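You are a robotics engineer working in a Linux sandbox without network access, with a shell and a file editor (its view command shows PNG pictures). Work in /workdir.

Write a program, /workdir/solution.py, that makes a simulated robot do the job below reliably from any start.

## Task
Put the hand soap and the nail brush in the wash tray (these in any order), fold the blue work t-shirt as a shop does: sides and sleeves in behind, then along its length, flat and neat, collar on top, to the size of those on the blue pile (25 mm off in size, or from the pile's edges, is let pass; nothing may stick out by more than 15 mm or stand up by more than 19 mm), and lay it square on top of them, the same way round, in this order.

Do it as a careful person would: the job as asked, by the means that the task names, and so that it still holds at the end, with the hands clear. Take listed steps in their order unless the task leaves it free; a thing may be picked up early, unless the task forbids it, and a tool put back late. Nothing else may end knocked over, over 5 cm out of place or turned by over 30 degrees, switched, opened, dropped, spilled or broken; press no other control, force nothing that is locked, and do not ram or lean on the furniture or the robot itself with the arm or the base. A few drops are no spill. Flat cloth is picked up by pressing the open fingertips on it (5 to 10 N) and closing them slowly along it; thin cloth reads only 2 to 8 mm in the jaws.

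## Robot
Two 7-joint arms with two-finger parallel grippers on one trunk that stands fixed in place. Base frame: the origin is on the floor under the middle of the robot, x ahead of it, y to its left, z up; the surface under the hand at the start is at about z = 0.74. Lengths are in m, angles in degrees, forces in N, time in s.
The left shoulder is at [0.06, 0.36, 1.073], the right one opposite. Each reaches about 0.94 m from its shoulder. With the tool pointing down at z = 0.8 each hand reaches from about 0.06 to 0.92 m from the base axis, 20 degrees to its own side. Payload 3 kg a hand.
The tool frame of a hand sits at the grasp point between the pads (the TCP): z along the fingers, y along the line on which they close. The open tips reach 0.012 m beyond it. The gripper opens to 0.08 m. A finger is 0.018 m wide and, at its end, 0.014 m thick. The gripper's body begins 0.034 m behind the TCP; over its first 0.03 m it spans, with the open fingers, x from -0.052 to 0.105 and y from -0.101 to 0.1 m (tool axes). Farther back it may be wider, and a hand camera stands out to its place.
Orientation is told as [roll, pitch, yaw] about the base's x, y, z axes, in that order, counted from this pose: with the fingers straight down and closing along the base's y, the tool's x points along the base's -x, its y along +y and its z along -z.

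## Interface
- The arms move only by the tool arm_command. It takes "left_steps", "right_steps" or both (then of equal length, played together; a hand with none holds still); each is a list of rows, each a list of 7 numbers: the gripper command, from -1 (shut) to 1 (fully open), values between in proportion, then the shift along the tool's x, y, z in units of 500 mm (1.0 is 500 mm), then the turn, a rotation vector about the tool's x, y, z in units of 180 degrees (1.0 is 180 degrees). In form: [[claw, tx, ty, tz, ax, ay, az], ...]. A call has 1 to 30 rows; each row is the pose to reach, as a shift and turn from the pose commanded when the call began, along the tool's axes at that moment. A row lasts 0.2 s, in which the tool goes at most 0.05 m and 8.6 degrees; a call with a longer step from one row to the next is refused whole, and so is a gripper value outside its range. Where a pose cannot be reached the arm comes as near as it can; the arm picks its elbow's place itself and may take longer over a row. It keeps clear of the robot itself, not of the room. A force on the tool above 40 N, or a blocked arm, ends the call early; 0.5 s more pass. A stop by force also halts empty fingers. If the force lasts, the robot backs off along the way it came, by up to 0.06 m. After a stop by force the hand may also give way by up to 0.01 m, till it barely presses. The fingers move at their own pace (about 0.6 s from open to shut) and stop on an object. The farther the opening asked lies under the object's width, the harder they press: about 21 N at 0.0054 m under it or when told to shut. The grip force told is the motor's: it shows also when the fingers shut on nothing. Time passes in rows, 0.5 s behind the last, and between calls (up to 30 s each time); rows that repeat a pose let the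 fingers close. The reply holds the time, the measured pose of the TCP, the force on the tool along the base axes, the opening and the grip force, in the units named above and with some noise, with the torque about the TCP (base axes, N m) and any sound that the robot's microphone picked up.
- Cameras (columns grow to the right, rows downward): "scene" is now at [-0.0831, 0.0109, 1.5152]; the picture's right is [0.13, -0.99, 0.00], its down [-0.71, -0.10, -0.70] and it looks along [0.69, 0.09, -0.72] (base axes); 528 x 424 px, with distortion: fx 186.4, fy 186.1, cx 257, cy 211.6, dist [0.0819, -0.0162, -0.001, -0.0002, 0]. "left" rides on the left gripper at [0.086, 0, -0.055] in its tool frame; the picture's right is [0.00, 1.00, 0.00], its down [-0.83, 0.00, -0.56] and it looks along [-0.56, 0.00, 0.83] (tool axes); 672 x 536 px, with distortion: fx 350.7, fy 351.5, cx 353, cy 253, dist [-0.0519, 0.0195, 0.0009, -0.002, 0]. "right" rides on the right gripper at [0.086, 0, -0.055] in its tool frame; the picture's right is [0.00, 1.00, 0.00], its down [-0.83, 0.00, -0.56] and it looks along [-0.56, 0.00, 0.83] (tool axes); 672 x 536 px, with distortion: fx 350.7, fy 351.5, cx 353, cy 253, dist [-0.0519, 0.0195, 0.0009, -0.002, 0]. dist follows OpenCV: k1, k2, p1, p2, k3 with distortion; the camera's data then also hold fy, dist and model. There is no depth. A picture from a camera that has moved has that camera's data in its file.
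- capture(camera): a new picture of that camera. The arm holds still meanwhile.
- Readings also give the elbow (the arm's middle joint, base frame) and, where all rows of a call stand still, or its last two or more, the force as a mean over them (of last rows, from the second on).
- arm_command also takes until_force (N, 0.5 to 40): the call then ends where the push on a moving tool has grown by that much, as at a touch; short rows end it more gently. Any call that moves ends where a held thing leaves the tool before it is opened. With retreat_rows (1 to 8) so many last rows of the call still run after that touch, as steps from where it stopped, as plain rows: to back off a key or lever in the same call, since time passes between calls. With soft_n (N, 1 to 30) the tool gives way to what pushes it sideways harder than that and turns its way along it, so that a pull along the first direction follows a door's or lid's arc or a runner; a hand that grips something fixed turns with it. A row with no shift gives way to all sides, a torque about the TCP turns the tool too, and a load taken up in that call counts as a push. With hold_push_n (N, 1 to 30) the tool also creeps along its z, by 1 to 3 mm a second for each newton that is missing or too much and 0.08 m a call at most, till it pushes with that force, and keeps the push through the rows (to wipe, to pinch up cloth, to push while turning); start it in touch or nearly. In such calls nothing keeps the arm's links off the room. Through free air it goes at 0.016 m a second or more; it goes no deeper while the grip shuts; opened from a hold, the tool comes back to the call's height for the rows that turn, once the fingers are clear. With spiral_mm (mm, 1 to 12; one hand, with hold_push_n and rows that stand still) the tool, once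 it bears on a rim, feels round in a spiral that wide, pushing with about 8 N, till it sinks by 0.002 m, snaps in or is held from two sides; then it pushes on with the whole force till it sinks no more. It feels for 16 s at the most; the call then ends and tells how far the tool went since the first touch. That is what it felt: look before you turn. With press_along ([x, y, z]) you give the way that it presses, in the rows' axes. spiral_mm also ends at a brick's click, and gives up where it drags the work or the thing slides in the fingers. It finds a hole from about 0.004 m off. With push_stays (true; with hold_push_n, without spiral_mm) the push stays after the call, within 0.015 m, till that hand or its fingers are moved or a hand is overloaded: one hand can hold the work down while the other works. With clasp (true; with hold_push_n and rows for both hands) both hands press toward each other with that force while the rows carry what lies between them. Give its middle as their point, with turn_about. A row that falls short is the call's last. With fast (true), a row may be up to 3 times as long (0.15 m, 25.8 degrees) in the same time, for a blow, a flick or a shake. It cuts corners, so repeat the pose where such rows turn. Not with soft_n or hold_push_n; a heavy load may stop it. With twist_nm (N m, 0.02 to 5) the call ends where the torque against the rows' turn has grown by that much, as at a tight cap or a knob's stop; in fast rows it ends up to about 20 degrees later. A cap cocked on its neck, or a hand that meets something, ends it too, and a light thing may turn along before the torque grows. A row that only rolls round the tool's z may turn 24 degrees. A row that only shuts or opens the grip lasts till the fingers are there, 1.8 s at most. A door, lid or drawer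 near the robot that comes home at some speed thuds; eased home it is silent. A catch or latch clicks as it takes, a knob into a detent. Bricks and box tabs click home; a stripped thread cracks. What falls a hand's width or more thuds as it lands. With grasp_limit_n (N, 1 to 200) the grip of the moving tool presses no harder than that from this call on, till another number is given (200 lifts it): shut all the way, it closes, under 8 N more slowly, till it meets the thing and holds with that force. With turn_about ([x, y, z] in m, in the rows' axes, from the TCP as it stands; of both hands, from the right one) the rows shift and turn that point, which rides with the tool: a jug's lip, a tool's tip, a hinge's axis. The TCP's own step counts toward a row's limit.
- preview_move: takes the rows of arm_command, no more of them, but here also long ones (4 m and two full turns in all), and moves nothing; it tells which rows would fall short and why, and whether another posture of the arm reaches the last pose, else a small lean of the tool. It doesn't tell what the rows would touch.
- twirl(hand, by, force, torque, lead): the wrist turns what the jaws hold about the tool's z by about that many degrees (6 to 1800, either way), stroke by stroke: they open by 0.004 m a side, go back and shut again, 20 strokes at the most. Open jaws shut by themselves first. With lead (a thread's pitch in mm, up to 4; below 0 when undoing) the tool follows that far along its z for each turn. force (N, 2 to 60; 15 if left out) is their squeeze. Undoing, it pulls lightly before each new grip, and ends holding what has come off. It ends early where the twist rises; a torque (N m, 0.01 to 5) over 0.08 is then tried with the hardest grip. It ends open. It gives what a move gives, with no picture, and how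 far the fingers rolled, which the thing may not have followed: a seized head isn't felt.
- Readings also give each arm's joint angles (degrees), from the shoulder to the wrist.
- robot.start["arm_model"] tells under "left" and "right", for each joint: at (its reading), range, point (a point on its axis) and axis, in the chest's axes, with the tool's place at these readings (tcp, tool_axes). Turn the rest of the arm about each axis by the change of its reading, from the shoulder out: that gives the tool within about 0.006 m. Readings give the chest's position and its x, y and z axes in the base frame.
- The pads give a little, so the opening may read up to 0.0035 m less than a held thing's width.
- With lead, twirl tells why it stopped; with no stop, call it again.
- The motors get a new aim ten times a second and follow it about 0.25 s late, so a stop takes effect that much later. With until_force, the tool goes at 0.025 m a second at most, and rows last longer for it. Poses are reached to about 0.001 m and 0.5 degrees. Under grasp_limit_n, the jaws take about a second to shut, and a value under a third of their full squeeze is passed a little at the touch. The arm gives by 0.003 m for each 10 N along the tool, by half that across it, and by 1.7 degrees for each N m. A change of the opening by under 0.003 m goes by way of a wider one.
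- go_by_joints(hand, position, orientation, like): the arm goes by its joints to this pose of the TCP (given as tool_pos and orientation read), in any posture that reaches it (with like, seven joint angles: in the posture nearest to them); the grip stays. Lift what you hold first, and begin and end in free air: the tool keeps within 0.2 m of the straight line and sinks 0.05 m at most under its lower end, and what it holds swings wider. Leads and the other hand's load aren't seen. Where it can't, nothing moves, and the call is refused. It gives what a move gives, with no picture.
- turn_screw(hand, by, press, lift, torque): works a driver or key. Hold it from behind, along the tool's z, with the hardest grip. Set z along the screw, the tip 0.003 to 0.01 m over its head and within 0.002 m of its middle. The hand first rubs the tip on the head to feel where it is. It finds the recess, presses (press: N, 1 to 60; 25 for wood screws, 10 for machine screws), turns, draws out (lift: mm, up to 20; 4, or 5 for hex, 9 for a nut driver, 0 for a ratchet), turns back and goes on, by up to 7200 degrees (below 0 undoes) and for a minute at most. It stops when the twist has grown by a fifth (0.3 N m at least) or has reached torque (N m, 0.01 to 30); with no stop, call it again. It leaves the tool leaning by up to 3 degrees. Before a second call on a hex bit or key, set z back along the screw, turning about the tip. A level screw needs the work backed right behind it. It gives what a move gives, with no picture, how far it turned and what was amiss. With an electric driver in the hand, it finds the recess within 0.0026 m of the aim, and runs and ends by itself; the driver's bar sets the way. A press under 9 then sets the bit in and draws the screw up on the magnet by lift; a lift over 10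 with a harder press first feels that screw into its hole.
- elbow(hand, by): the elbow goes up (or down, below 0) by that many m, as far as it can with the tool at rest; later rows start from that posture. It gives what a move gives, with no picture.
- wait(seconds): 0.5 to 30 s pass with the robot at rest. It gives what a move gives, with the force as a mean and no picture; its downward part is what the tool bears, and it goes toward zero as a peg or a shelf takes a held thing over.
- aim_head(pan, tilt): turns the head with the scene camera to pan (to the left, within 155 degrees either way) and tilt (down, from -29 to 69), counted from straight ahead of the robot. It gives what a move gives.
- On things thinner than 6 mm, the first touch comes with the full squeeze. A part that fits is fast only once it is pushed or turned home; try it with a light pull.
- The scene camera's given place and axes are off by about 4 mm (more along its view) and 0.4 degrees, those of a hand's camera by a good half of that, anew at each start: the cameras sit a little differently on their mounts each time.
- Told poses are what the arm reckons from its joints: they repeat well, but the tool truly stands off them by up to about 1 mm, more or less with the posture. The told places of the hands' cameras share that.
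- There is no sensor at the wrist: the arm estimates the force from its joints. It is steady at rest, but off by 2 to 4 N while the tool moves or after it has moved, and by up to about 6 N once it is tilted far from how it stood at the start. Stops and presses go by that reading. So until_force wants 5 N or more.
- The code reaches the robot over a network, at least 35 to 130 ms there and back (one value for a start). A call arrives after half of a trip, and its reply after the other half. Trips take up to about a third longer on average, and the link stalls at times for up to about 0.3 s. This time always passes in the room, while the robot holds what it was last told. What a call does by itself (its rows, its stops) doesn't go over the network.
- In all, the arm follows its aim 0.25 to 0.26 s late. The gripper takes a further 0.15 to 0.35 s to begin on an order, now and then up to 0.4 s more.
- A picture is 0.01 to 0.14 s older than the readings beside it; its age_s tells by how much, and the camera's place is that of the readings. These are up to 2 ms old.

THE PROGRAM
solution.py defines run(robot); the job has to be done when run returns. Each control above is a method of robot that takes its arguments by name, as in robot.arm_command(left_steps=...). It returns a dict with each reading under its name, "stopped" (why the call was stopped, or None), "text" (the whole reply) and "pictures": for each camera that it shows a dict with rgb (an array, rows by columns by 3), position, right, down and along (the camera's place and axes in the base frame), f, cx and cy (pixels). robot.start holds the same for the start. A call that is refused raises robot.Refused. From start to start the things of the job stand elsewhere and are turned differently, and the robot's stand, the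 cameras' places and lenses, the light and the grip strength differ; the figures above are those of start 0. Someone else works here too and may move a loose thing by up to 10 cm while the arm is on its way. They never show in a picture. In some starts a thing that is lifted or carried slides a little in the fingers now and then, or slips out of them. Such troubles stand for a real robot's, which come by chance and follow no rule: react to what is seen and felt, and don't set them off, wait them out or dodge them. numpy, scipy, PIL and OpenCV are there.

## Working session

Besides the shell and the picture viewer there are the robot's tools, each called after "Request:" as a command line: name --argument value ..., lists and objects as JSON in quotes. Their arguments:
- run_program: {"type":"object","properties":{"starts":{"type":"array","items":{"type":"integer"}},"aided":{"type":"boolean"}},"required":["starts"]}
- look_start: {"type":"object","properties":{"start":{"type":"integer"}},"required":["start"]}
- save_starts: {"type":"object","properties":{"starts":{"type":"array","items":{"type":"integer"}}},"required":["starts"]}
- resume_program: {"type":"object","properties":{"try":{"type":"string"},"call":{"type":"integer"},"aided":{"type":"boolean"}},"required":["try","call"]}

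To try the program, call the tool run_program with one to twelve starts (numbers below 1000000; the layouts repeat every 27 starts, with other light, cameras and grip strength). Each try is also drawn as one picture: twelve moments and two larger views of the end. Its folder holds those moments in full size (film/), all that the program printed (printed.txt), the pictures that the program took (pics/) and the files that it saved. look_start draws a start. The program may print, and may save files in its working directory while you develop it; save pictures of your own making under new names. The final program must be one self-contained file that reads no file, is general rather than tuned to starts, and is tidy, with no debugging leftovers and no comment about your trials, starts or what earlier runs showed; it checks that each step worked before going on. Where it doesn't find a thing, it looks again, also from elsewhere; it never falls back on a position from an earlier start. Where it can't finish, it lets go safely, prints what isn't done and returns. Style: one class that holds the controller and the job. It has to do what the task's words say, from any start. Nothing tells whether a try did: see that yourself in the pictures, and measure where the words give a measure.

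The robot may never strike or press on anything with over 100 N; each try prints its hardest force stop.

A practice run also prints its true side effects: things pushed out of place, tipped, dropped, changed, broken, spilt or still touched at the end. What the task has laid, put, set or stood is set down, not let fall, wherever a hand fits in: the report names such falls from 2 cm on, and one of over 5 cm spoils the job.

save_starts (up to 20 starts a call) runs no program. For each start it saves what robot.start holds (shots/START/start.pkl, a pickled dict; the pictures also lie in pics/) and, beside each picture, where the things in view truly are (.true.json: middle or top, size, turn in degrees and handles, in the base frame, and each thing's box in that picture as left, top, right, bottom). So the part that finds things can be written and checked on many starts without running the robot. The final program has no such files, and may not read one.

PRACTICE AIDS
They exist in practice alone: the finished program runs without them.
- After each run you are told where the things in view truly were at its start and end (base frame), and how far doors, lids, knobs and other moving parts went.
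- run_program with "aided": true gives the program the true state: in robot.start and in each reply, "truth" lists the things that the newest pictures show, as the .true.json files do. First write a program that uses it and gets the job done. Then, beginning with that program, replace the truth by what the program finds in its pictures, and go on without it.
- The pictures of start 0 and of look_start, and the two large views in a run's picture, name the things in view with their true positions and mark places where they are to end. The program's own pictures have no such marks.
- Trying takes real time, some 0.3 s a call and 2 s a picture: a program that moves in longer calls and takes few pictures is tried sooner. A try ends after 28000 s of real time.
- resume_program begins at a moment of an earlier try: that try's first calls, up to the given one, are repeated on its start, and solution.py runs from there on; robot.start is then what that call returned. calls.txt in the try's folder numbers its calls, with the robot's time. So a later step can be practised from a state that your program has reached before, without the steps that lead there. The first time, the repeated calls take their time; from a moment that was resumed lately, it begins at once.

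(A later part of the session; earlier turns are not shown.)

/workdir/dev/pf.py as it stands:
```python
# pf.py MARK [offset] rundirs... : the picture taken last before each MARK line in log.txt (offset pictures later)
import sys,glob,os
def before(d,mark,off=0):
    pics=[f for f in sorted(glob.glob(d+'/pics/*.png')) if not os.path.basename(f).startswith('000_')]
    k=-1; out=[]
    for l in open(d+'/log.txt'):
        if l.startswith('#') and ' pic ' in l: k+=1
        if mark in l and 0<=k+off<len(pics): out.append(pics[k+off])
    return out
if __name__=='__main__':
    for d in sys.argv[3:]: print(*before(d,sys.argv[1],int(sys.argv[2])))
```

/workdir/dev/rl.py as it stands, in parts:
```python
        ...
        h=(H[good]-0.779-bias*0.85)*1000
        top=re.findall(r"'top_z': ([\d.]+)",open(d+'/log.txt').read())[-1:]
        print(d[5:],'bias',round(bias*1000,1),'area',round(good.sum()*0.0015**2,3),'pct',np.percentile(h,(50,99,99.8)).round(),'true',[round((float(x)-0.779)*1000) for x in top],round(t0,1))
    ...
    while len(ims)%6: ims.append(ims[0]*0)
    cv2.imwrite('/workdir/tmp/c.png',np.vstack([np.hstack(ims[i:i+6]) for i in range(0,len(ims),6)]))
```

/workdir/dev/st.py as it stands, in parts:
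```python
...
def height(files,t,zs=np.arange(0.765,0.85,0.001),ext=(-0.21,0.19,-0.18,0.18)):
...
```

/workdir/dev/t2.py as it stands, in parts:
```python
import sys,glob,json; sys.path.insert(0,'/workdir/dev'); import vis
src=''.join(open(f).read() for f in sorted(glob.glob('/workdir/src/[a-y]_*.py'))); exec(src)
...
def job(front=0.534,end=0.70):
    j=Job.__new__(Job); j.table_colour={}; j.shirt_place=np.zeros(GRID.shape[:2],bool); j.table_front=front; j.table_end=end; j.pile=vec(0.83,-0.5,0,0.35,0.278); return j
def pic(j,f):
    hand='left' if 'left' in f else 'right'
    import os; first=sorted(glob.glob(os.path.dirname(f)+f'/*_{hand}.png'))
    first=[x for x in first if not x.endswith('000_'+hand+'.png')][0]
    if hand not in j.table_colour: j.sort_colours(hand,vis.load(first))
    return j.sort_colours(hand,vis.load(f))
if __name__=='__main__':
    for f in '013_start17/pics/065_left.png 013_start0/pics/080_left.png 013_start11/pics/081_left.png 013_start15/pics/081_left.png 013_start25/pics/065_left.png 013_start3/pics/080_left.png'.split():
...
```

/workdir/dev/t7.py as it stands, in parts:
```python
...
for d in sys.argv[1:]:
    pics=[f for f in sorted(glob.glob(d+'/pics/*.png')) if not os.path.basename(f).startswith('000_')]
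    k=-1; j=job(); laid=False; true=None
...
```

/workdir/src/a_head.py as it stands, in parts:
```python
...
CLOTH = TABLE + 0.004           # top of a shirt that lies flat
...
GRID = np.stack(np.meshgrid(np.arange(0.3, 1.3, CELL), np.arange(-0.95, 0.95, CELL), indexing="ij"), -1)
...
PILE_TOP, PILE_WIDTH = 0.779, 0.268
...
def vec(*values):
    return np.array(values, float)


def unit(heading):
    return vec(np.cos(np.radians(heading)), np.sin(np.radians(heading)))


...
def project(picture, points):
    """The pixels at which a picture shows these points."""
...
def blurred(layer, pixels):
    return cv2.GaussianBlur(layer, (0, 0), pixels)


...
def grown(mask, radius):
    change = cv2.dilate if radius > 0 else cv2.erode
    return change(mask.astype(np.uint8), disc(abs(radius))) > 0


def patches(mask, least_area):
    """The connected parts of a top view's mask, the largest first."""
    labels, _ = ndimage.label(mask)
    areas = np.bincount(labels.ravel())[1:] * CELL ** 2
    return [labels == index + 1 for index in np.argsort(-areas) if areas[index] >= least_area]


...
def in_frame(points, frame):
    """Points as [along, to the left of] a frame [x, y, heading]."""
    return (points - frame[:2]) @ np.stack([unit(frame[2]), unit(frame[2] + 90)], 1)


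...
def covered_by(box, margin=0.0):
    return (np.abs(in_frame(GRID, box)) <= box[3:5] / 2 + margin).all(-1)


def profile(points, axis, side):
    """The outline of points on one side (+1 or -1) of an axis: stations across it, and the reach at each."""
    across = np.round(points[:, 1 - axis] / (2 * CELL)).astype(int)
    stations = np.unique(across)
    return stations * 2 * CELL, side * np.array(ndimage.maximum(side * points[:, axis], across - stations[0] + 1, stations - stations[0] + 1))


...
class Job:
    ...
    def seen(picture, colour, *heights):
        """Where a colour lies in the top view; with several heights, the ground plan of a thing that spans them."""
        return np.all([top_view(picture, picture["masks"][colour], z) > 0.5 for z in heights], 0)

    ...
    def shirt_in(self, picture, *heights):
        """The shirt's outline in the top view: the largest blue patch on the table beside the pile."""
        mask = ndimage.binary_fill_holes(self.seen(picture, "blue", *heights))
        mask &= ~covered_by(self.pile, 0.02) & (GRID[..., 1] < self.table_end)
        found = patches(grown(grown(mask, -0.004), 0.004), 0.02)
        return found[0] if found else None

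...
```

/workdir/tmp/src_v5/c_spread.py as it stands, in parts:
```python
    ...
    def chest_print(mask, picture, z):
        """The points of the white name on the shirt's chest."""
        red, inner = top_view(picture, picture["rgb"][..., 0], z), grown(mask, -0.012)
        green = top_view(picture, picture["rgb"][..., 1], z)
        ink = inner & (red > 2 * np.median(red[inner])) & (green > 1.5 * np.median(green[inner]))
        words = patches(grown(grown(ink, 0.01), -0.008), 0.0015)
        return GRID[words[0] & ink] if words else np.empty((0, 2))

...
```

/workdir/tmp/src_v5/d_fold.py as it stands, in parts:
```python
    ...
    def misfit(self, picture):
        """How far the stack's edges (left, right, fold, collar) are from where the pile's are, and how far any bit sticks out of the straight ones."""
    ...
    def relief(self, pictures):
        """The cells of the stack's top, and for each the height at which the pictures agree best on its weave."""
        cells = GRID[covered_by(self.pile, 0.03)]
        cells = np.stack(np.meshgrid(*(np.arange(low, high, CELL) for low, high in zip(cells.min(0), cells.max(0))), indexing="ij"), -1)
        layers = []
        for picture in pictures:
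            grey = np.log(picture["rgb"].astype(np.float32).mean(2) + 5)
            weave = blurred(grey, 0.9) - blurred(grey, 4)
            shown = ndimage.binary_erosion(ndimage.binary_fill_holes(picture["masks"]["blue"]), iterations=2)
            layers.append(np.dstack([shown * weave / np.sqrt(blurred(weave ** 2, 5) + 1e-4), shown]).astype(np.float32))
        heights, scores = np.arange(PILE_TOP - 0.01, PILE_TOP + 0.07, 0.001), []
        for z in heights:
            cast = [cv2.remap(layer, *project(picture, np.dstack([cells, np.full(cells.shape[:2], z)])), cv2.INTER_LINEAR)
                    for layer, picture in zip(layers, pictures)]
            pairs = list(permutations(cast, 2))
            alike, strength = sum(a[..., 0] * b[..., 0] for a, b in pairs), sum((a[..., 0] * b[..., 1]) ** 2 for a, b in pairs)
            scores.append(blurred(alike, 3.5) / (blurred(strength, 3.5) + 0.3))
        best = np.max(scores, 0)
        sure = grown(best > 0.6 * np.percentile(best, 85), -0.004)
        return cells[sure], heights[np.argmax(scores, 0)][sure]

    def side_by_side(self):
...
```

```bash
cd /workdir; grep -h "pats\|after\|OFF\|lies on" runs/039_*/printed.txt | cut -c1-220; grep -n "SIDES" runs/039_start104/log.txt; cat > dev/rl2.py <<'EOF'
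import sys,glob,re,time,os; sys.path.insert(0,'/workdir/dev')
from t2 import *
def sides(d):
    pics=[f for f in sorted(glob.glob(d+'/pics/*.png')) if not os.path.basename(f).startswith('000_')]
    k=-1; out=[]
    for l in open(d+'/log.txt'):
        if l.startswith('#') and ' pic ' in l: k+=1
        if 'SIDES' in l: out.append((pics[k-2:k+1], vec(*map(float,re.findall(r'-?\d+\.?\d*(?:e-?\d+)?',l.split('SIDES')[1])))))
    return out
def draw(j,cells,h,label):
    im=np.full((230,210,3),255,np.uint8); loc=in_frame(cells,j.pile)
    c=cv2.applyColorMap(np.clip((h-0.779)*1000*255/56,0,255).astype(np.uint8)[:,None],cv2.COLORMAP_TURBO)[:,0]
    for (a,b),col in zip(loc,c): cv2.circle(im,(int(105-b/0.002),int(115-a/0.002)),1,col.tolist(),-1)
    cv2.putText(im,label,(2,10),0,0.38,(0,0,0),1,cv2.LINE_AA); return cv2.resize(im,None,fx=1.5,fy=1.5,interpolation=cv2.INTER_NEAREST)
if __name__=='__main__':
    ims=[]
    for d in sys.argv[1:]:
        for fs,pile in sides(d):
            j=job(); j.pile=pile; ps=[pic(j,f) for f in fs]
            cells,h=j.relief(ps)
            s=np.percentile(h,(50,99,99.7))*1000-779
            print(d[5:],[f[-13:-10] for f in fs],len(h),s.round()); ims.append(draw(j,cells,h,d[9:]+str(s.round())))
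    while len(ims)%6: ims.append(ims[0]*0)
    cv2.imwrite('/workdir/tmp/c.png',np.vstack([np.hstack(ims[i:i+6]) for i in range(0,len(ims),6)]))
EOF
python dev/rl2.py runs/039_*
```

```text
OFF its edges are within 8 mm of the pile's, it sticks out by 15 mm and stands up by 36 mm
pats 14 [49] (4, 49) (4, 40) (11, 35) (4, 35)
after 41 [35]
OFF its edges are within 8 mm of the pile's, it sticks out by 11 mm and stands up by 43 mm
pats 8 [38] (10, 37) (8, 34) (12, 34) (11, 33)
after 38 [33]
OFF its edges are within 6 mm of the pile's, it sticks out by 12 mm and stands up by 39 mm
pats 14 [42] (4, 39) (4, 39) (4, 39) (4, 36)
after 44 [36]
OFF its edges are within 16 mm of the pile's, it sticks out by 5 mm and stands up by 41 mm
pats 14 [40] (13, 40) (4, 40) (11, 35) (10, 35)
after 44 [35]
The shirt lies on the pile: its edges are within 9 mm of the pile's, it sticks out by 14 mm and stands up by 15 mm.
pats 8 [39] (13, 35) (4, 35) (10, 35) (10, 34)
after 15 [34]
OFF its edges are within 12 mm of the pile's, it sticks out by 8 mm and stands up by 40 mm
pats 14 [38] (4, 37) (4, 37) (4, 35) (4, 35)
after 42 [35]
OFF its edges are within 17 mm of the pile's, it sticks out by 8 mm and stands up by 37 mm
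pats 8 [45] (10, 34) (4, 33) (10, 33) (9, 33)
after 22 [33]
OFF its edges are within 4 mm of the pile's, it sticks out by 13 mm and stands up by 44 mm
pats 8 [43] (12, 43) (8, 41) (11, 41) (10, 34)
after 47 [34]
OFF its edges are within 13 mm of the pile's, it sticks out by 10 mm and stands up by 41 mm
pats 8 [39] (13, 39) (6, 33) (10, 33) (10, 33)
after 41 [33]
OFF its edges are within 11 mm of the pile's, it sticks out by 20 mm and stands up by 38 mm
pats 8 [43] (4, 43) (4, 43) (11, 43) (10, 41)
after 44 [41]
OFF its edges are within 20 mm of the pile's, it sticks out by 14 mm and stands up by 28 mm
pats 14 [44] (4, 44) (4, 43) (11, 43) (11, 34)
after 23 [34]
301:   SIDES [ 0.617 -0.362 38.166  0.35   0.277]
349:   SIDES [ 0.617 -0.362 38.166  0.35   0.277]
039_start104 ['148', '150', '152'] 23282 [29. 50. 64.]
039_start104 ['172', '174', '176'] 23593 [28. 53. 69.]
039_start105 ['175', '177', '179'] 23165 [26. 57. 69.]
039_start105 ['199', '201', '203'] 22978 [23. 46. 61.]
039_start106 ['138', '140', '142'] 22676 [28. 44. 67.]
039_start106 ['162', '164', '166'] 23800 [25. 46. 69.]
039_start107 ['149', '151', '153'] 24127 [28. 60. 69.]
039_start107 ['173', '175', '177'] 24214 [25. 65. 69.]
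039_start111 ['151', '153', '155'] 23095 [25. 39. 40.]
039_start111 ['175', '177', '179'] 23771 [24. 34. 39.]
039_start114 ['151', '153', '155'] 23202 [29. 43. 69.]
039_start114 ['175', '177', '179'] 23355 [26. 51. 68.]
039_start117 ['152', '154', '156'] 23382 [23. 44. 61.]
039_start117 ['176', '178', '180'] 23785 [22. 33. 44.]
039_start120 ['164', '166', '168'] 22198 [25. 69. 69.]
039_start120 ['188', '190', '192'] 22721 [22. 68. 69.]
039_start123 ['153', '155', '157'] 23574 [28. 53. 69.]
039_start123 ['177', '179', '181'] 23961 [27. 50. 68.]
039_start126 ['152', '154', '156'] 23157 [27. 47. 65.]
039_start126 ['176', '178', '180'] 23177 [24. 55. 68.]
039_start127 ['181', '183', '185'] 24286 [23. 40. 51.]
039_start127 ['205', '207', '209'] 24088 [21. 33. 44.]
```

View /workdir/tmp/c.png

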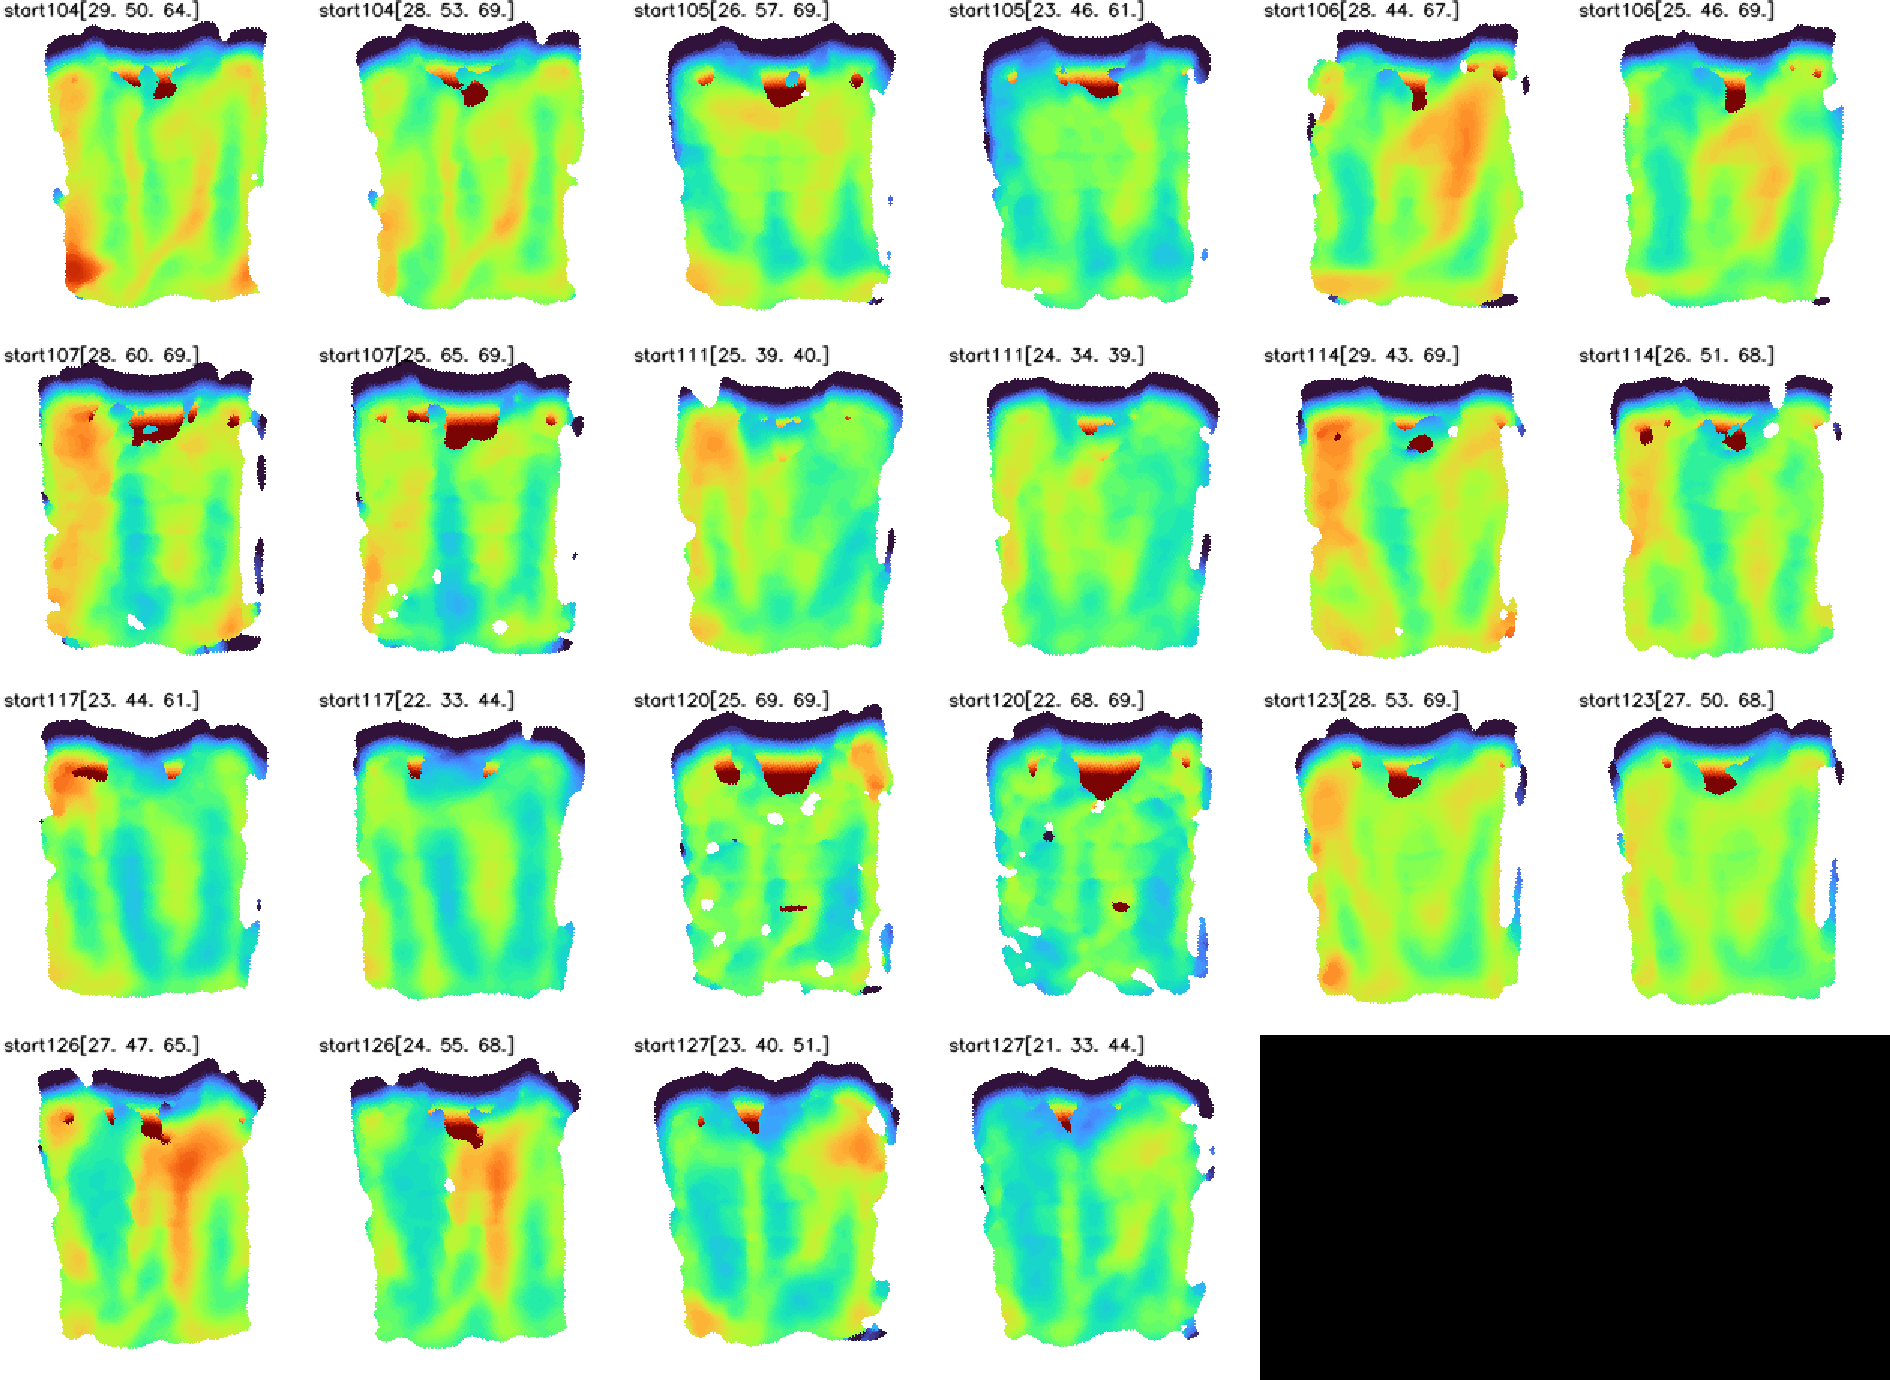

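```bash
cd /workdir; cat > tmp/e.py <<'EOF'
import sys; sys.path.insert(0,'dev'); from edit import *
sub(D,'''            weave = blurred(grey, 0.9) - blurred(grey, 4)
            shown = ndimage.binary_erosion(ndimage.binary_fill_holes(picture["masks"]["blue"]), iterations=2)
''','''            weave = blurred(grey - ndimage.gaussian_filter1d(grey, 3, axis=1), 1)       # only what changes from side to side tells a height
            shown = ndimage.binary_erosion(ndimage.binary_fill_holes(picture["masks"]["blue"]), iterations=3)
''')
sub(D,"blurred(weave ** 2, 5) + 1e-4","blurred(weave ** 2, 5) + 3e-5")
EOF
python tmp/e.py; python dev/rl2.py runs/039_*
```

```text
039_start104 ['148', '150', '152'] 20607 [29. 46. 49.]
039_start104 ['172', '174', '176'] 20939 [28. 37. 38.]
039_start105 ['175', '177', '179'] 20075 [27. 36. 37.]
039_start105 ['199', '201', '203'] 20467 [23. 30. 31.]
039_start106 ['138', '140', '142'] 20381 [29. 41. 42.]
039_start106 ['162', '164', '166'] 21153 [26. 37. 37.]
039_start107 ['149', '151', '153'] 20380 [29. 41. 41.]
039_start107 ['173', '175', '177'] 20777 [26. 36. 38.]
039_start111 ['151', '153', '155'] 20804 [25. 39. 40.]
039_start111 ['175', '177', '179'] 21142 [24. 34. 35.]
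039_start114 ['151', '153', '155'] 20084 [30. 41. 42.]
039_start114 ['175', '177', '179'] 20805 [27. 37. 38.]
039_start117 ['152', '154', '156'] 20848 [24. 41. 43.]
039_start117 ['176', '178', '180'] 21469 [23. 32. 34.]
039_start120 ['164', '166', '168'] 19344 [25. 38. 40.]
039_start120 ['188', '190', '192'] 20000 [23. 31. 69.]
039_start123 ['153', '155', '157'] 20901 [29. 39. 41.]
039_start123 ['177', '179', '181'] 21266 [27. 34. 35.]
039_start126 ['152', '154', '156'] 20190 [28. 43. 45.]
039_start126 ['176', '178', '180'] 20671 [25. 41. 42.]
039_start127 ['181', '183', '185'] 21081 [24. 39. 40.]
039_start127 ['205', '207', '209'] 21377 [22. 32. 33.]
```

View /workdir/tmp/c.png

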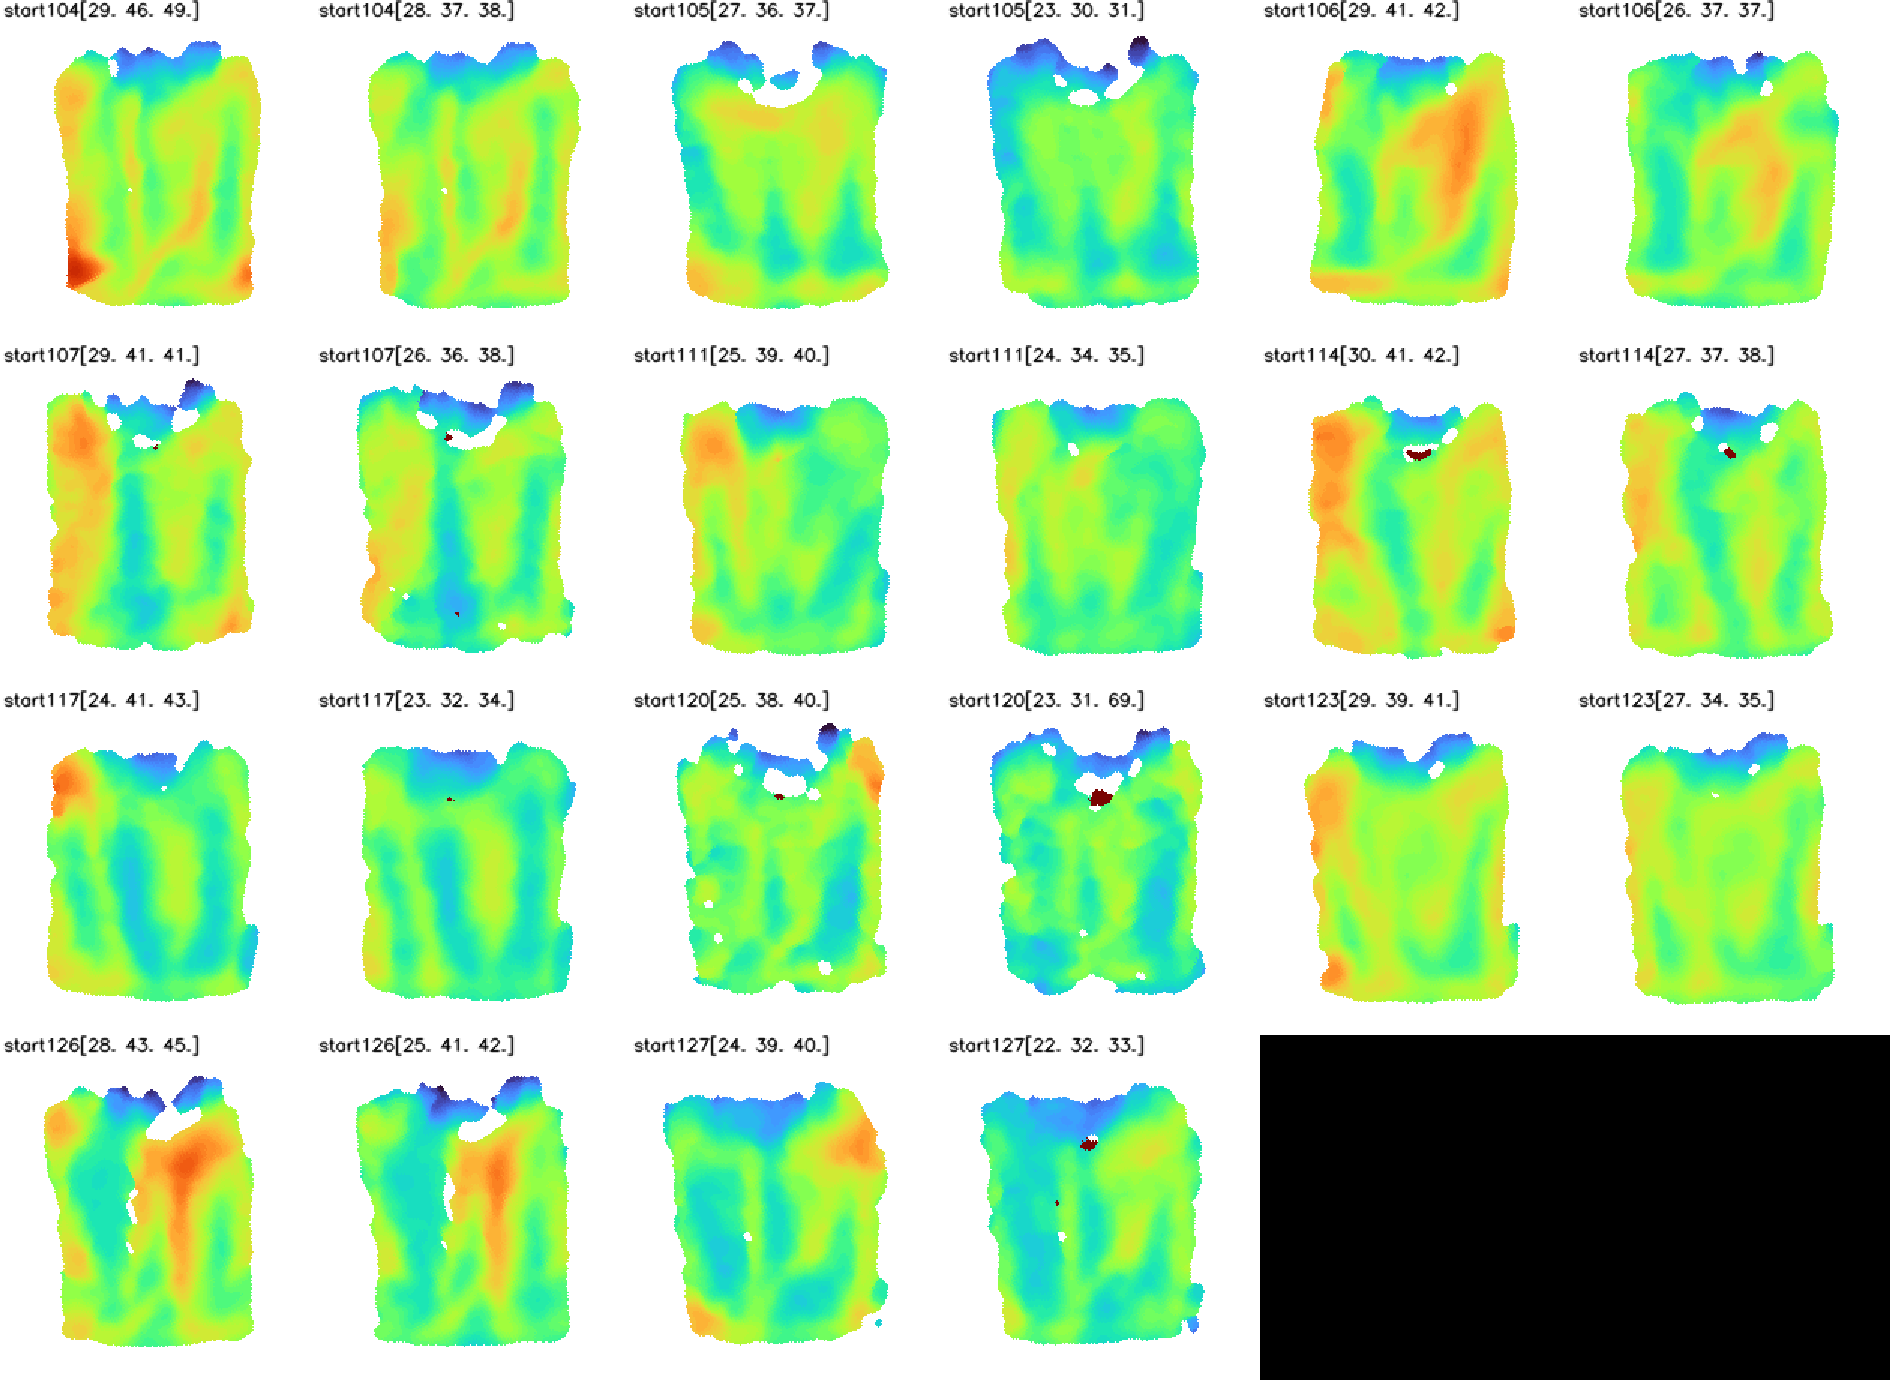

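```bash
cd /workdir; cat > tmp/e.py <<'EOF'
import sys; sys.path.insert(0,'dev'); from edit import *
sub(D,'''        best = np.max(scores, 0)
        sure = grown(best > 0.6 * np.percentile(best, 85), -0.004)
        return cells[sure], heights[np.argmax(scores, 0)][sure]
''','''        best, height = np.max(scores, 0), heights[np.argmax(scores, 0)]
        smooth = ndimage.morphological_gradient(height, 3) < 0.01
        sure = patches(grown(smooth & (best > 0.5 * np.percentile(best, 85)), -0.004), 0)[0]
        return cells[sure], height[sure]
''')
EOF
python tmp/e.py; cat > tmp/x.py <<'EOF'
import sys,time; sys.path.insert(0,'dev')
from rl2 import *
ims=[]
for d in sorted(glob.glob('runs/039_*')):
    for fs,pile in sides(d):
        j=job(); j.pile=pile; ps=[pic(j,f) for f in fs]
        t=time.time(); cells,h=j.relief(ps); t=time.time()-t
        o,b=j.misfit(ps[1])
        print(d[5:],len(h),(np.percentile(h,(50,99.7,100))*1000-779).round(),(o*1000).round(),(b*1000).round(),round(t,1))
        local=np.stack(np.meshgrid(np.arange(0.22,-0.22,-0.001),np.arange(0.18,-0.18,-0.001),indexing='ij'),-1)
        P=pile[:2]+local@np.stack([unit(pile[2]),unit(pile[2]+90)])
        im=cv2.remap(ps[1]['rgb'],*project(ps[1],np.dstack([P,np.full(P.shape[:2],PILE_TOP+0.012)])),cv2.INTER_LINEAR)[...,::-1].copy()
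        im=np.clip(im*(190/np.percentile(im,90)),0,255).astype(np.uint8)
        cv2.rectangle(im,(180-134,220-177),(180+134,220+166),(0,0,255),1); cv2.putText(im,d[9:],(4,14),0,0.5,(0,0,255),1,cv2.LINE_AA)
        ims.append(cv2.resize(im,None,fx=0.9,fy=0.9,interpolation=cv2.INTER_AREA))
while len(ims)%6: ims.append(ims[0]*0)
cv2.imwrite('/workdir/tmp/c.png',np.vstack([np.hstack(ims[i:i+6]) for i in range(0,len(ims),6)]))
EOF
python tmp/x.py
```

```text
039_start104 21270 [29. 49. 50.] [-2.  8.  5.  3.] [15.  4.  3.] 0.7
039_start104 21526 [28. 38. 38.] [-1.  9.  8.  2.] [14.  5.  1.] 0.7
039_start105 20966 [27. 37. 38.] [ 7. -1.  8. -1.] [11.  3.  3.] 0.7
039_start105 21665 [23. 31. 32.] [ 9. -1.  9. -1.] [9. 3. 2.] 0.7
039_start106 21025 [29. 42. 42.] [6. 4. 5. 0.] [12.  3.  1.] 0.7
039_start106 21858 [26. 37. 38.] [ 6.  6.  5. -3.] [8. 4. 3.] 0.7
039_start107 21243 [29. 41. 42.] [16. -3.  6.  9.] [5. 4. 2.] 0.7
039_start107 21556 [26. 38. 40.] [17. -3.  7.  8.] [3. 4. 2.] 0.7
039_start111 21312 [25. 40. 40.] [ 7.  1.  9. -1.] [ 5. 14.  2.] 0.7
039_start111 21786 [24. 35. 36.] [ 9.  2. 10. -2.] [ 5. 12.  2.] 0.7
039_start114 20720 [30. 41. 43.] [12. -0. 13. -2.] [8. 4. 4.] 0.7
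039_start114 21406 [27. 38. 39.] [13. -0. 14. -2.] [9. 3. 2.] 0.7
039_start117 21539 [24. 43. 44.] [17. -3.  8. -3.] [3. 8. 4.] 0.7
039_start117 22021 [23. 34. 34.] [16. -1.  9. -3.] [ 2. 10.  3.] 0.7
039_start120 20337 [25. 40. 43.] [ 0. -2.  3.  4.] [13.  6.  2.] 0.7
039_start120 20745 [23. 31. 33.] [ 2. -2.  4.  3.] [9. 7. 2.] 0.7
039_start123 21666 [29. 40. 41.] [13. -0. 14. -0.] [9. 3. 3.] 0.7
039_start123 21992 [27. 35. 37.] [14. -1. 15. -1.] [7. 2. 2.] 0.7
039_start126 20910 [28. 45. 45.] [ 4.  1. 11. -3.] [20.  5.  2.] 0.7
039_start126 21495 [25. 42. 43.] [ 4.  2. 11. -6.] [19.  4.  2.] 0.7
039_start127 21765 [24. 40. 41.] [20. -1.  7. -4.] [14.  8.  4.] 0.7
039_start127 21900 [22. 33. 33.] [20. -1.  7. -5.] [12. 12.  5.] 0.7
```

View /workdir/tmp/c.png

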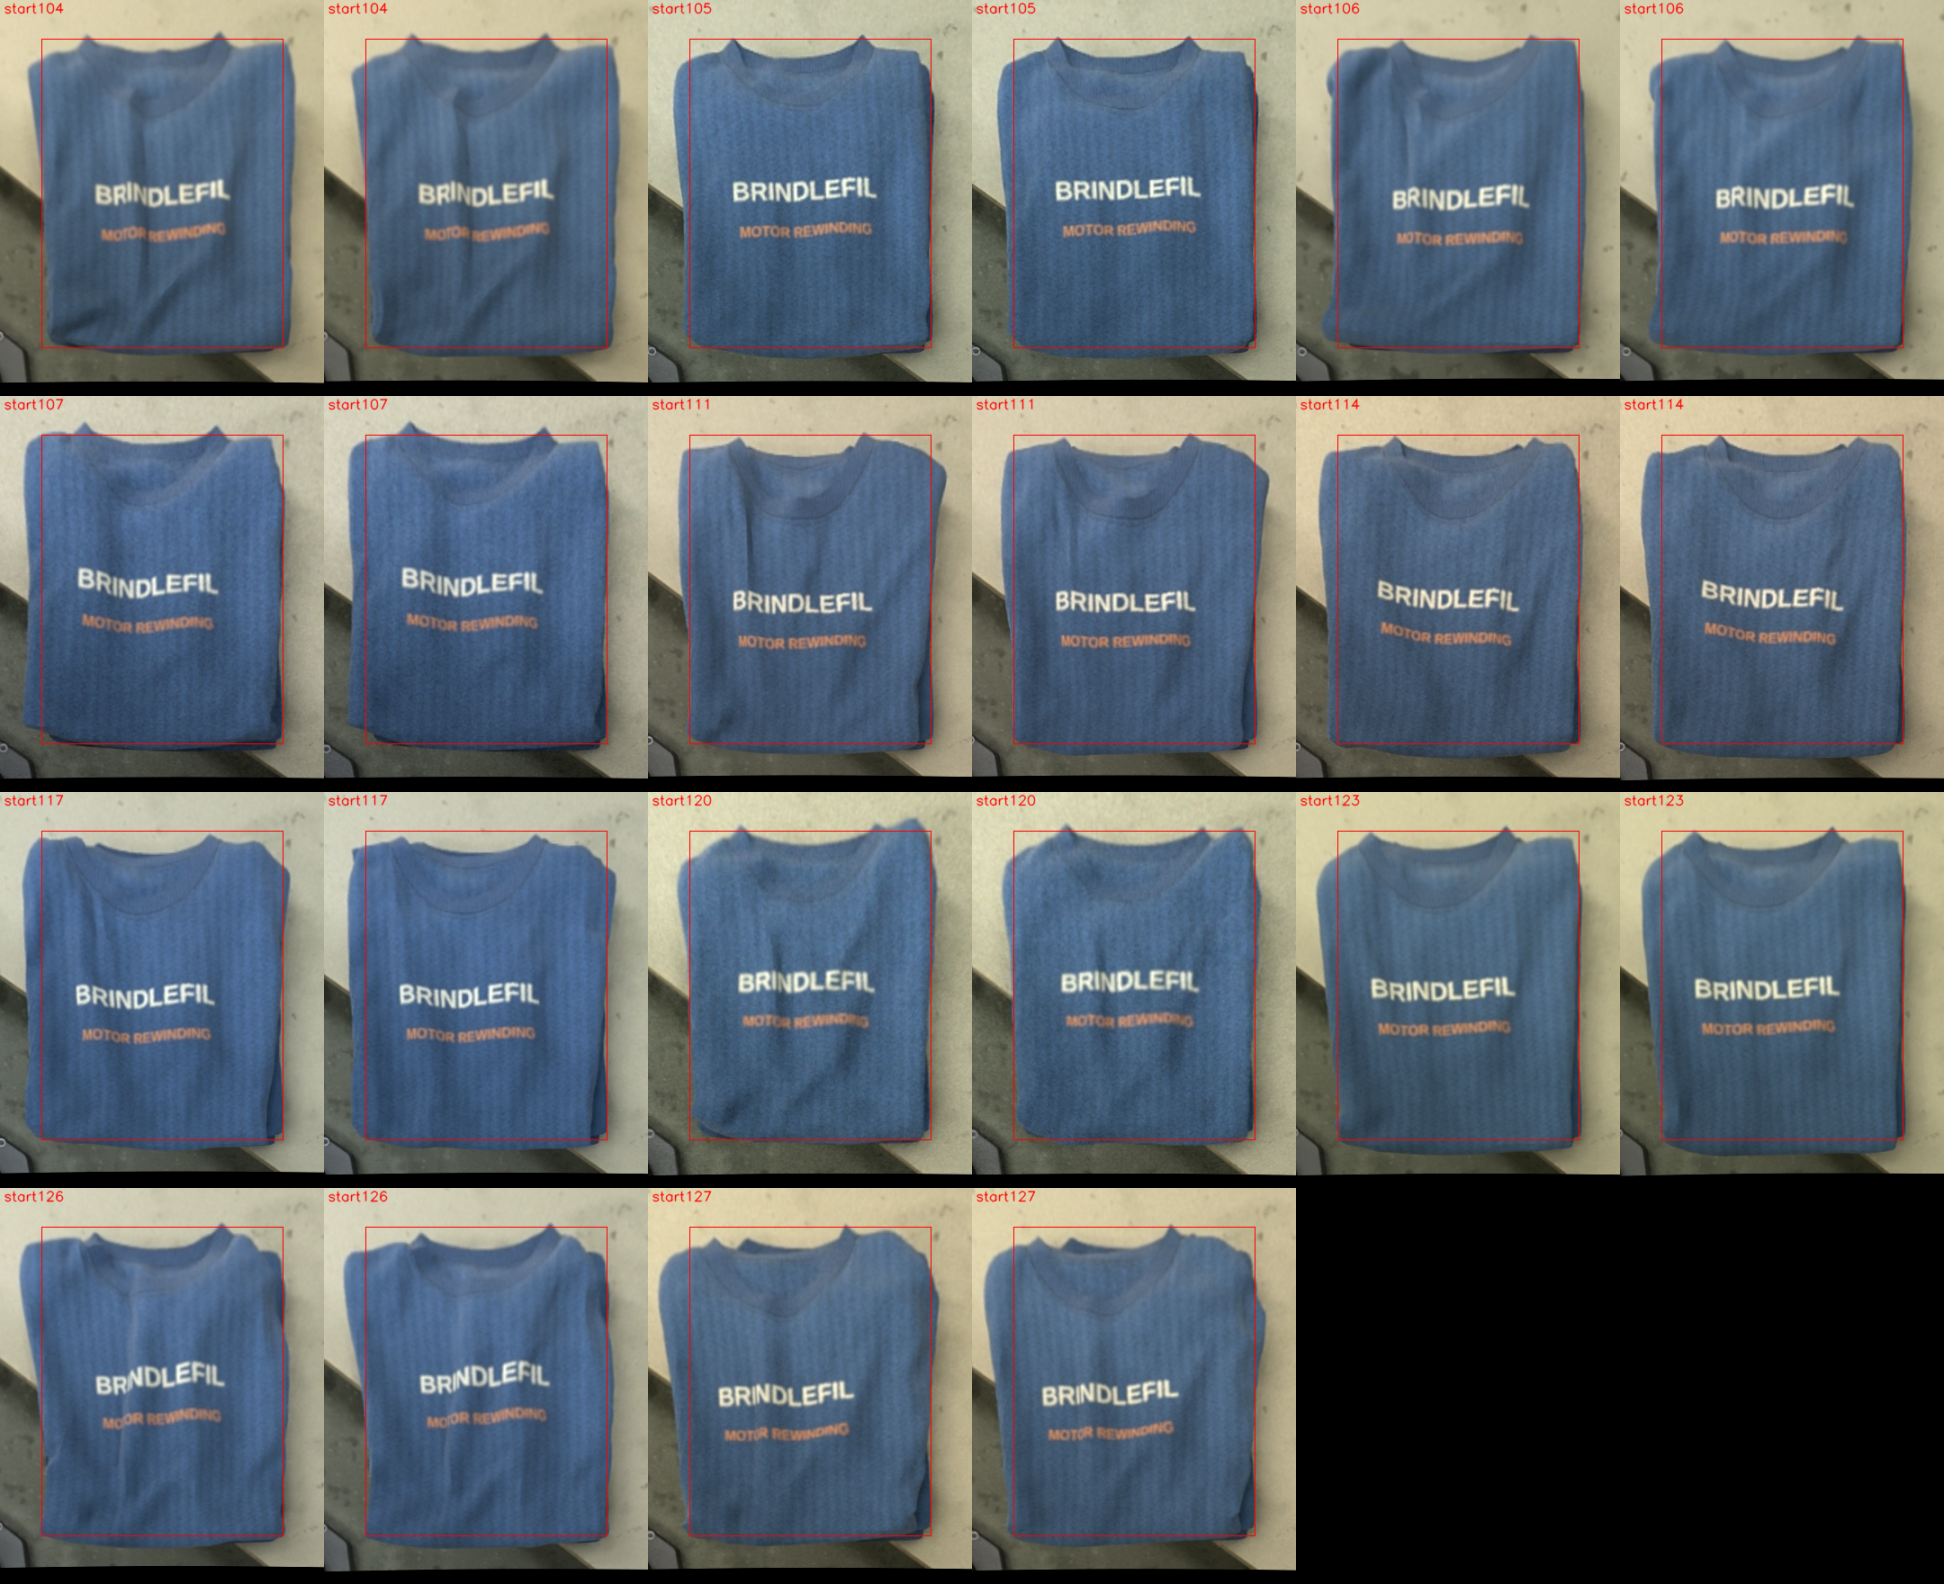

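```bash
cd /workdir; cat > tmp/x.py <<'EOF'
import sys,time; sys.path.insert(0,'dev')
from rl2 import *
from pf import before
ims=[]
for d in sorted(glob.glob('runs/039_*')):
    if not sides(d): continue
    L=open(d+'/log.txt').read(); var=re.search(r'VARIANT (.*)',L).group(1)
    strip=vec(*map(float,re.findall(r'-?\d+\.?\d*',re.search(r'STRIP (.*)',L).group(1))))
    j=job(); p=pic(j,before(d,'STRIP')[0]); j.pile=vec(0.83,-0.6,0,0.35,0.278)
    m=j.shirt_in(p,CLOTH+0.004); loc=in_frame(GRID[m],strip)
    st,l=profile(loc,1,1); r=profile(loc,1,-1)[1]
    xs=-np.array([0.05,0.1,0.2,0.3,0.36,0.45,0.6])
    name=in_frame(j.chest_print(m,p,CLOTH+0.008),strip); mid=(np.percentile(name[:,1],99.5)+np.percentile(name[:,1],0.5))/2
    fs,pile=sides(d)[-1]; j.pile=pile; q=pic(j,fs[1])
    mask = ndimage.binary_fill_holes(j.seen(q, "blue", PILE_TOP + 0.012)) & covered_by(j.pile, 0.15)
    loc = in_frame(GRID[patches(grown(grown(mask, -0.002), 0.002), 0)[0]], j.pile)
    s2,l2=profile(loc,1,1); r2=profile(loc,1,-1)[1]; x2=0.177+xs[:4]
    name=in_frame(j.chest_print(mask,q,PILE_TOP+0.025),pile); mid2=(np.percentile(name[:,1],99.5)+np.percentile(name[:,1],0.5))/2
    f=lambda a:(a*1000).round().astype(int)
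    print(d[9:],var,'L',f(np.interp(xs,st,l)),'R',f(-np.interp(xs,st,r)),'mid',f(mid),'| final L',f(np.interp(x2,s2,l2)),'R',f(-np.interp(x2,s2,r2)),'mid',f(mid2))
    local=np.stack(np.meshgrid(np.arange(0.04,-0.74,-0.0012),np.arange(0.19,-0.19,-0.0012),indexing='ij'),-1)
    P=strip[:2]+local@np.stack([unit(strip[2]),unit(strip[2]+90)])
    im=cv2.remap(p['rgb'],*project(p,np.dstack([P,np.full(P.shape[:2],CLOTH+0.004)])),cv2.INTER_LINEAR)[...,::-1].copy()
    im=np.clip(im*(190/np.percentile(im,90)),0,255).astype(np.uint8); cv2.putText(im,d[9:],(4,14),0,0.5,(0,0,255),1,cv2.LINE_AA); ims.append(im)
while len(ims)%6: ims.append(ims[0]*0)
cv2.imwrite('/workdir/tmp/c.png',np.vstack([np.hstack(ims[i:i+6]) for i in range(0,len(ims),6)]))
EOF
python tmp/x.py
```

```text
start104 0.258 0.063 L [135 133 132 130 131 133 138] R [110 119 126 130 131 127 128] mid 14 | final L [147 141 133 127] R [145 145 140 140] mid 3
start105 0.258 0.067 L [130 133 132 132 131 128 137] R [112 121 126 132 131 131 123] mid 4 | final L [149 150 142 140] R [132 135 131 134] mid 8
start106 0.258 0.063 L [134 138 133 132 132 133 134] R [119 128 133 134 134 132 130] mid 3 | final L [146 142 139 143] R [138 143 140 133] mid -1
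start107 0.258 0.067 L [134 134 135 133 132 131 142] R [115 122 129 129 132 130 126] mid 9 | final L [152 151 149 153] R [131 134 130 132] mid 17
start111 0.258 0.063 L [104 133 131 126 127 130 134] R [114 115 123 124 127 123 118] mid 12 | final L [144 147 140 134] R [146 141 133 135] mid 11
start114 0.258 0.067 L [129 136 131 131 130 133 131] R [113 122 129 131 130 129 125] mid 8 | final L [153 156 147 144] R [132 136 132 134] mid 12
start117 0.258 0.063 L [120 135 133 130 131 126 134] R [119 127 131 132 129 132 126] mid 10 | final L [149 152 149 150] R [141 138 130 133] mid 19
start120 0.258 0.063 L [126 127 125 123 123 129 133] R [106 117 121 123 125 125 123] mid 10 | final L [144 142 137 130] R [134 137 131 131] mid 6
start123 0.252 0.067 L [138 137 131 128 129 130 134] R [111 119 121 126 127 126 120] mid 12 | final L [151 154 147 134] R [132 134 133 134] mid 18
start126 0.258 0.067 L [133 137 132 132 132 132 135] R [104 121 132 132 132 130 127] mid 6 | final L [157 152 137 130] R [131 134 139 134] mid 3
start127 0.258 0.063 L [138 135 132 126 127 125 126] R [106 121 128 128 125 123 120] mid 19 | final L [162 164 152 141] R [129 144 131 133] mid 27
```

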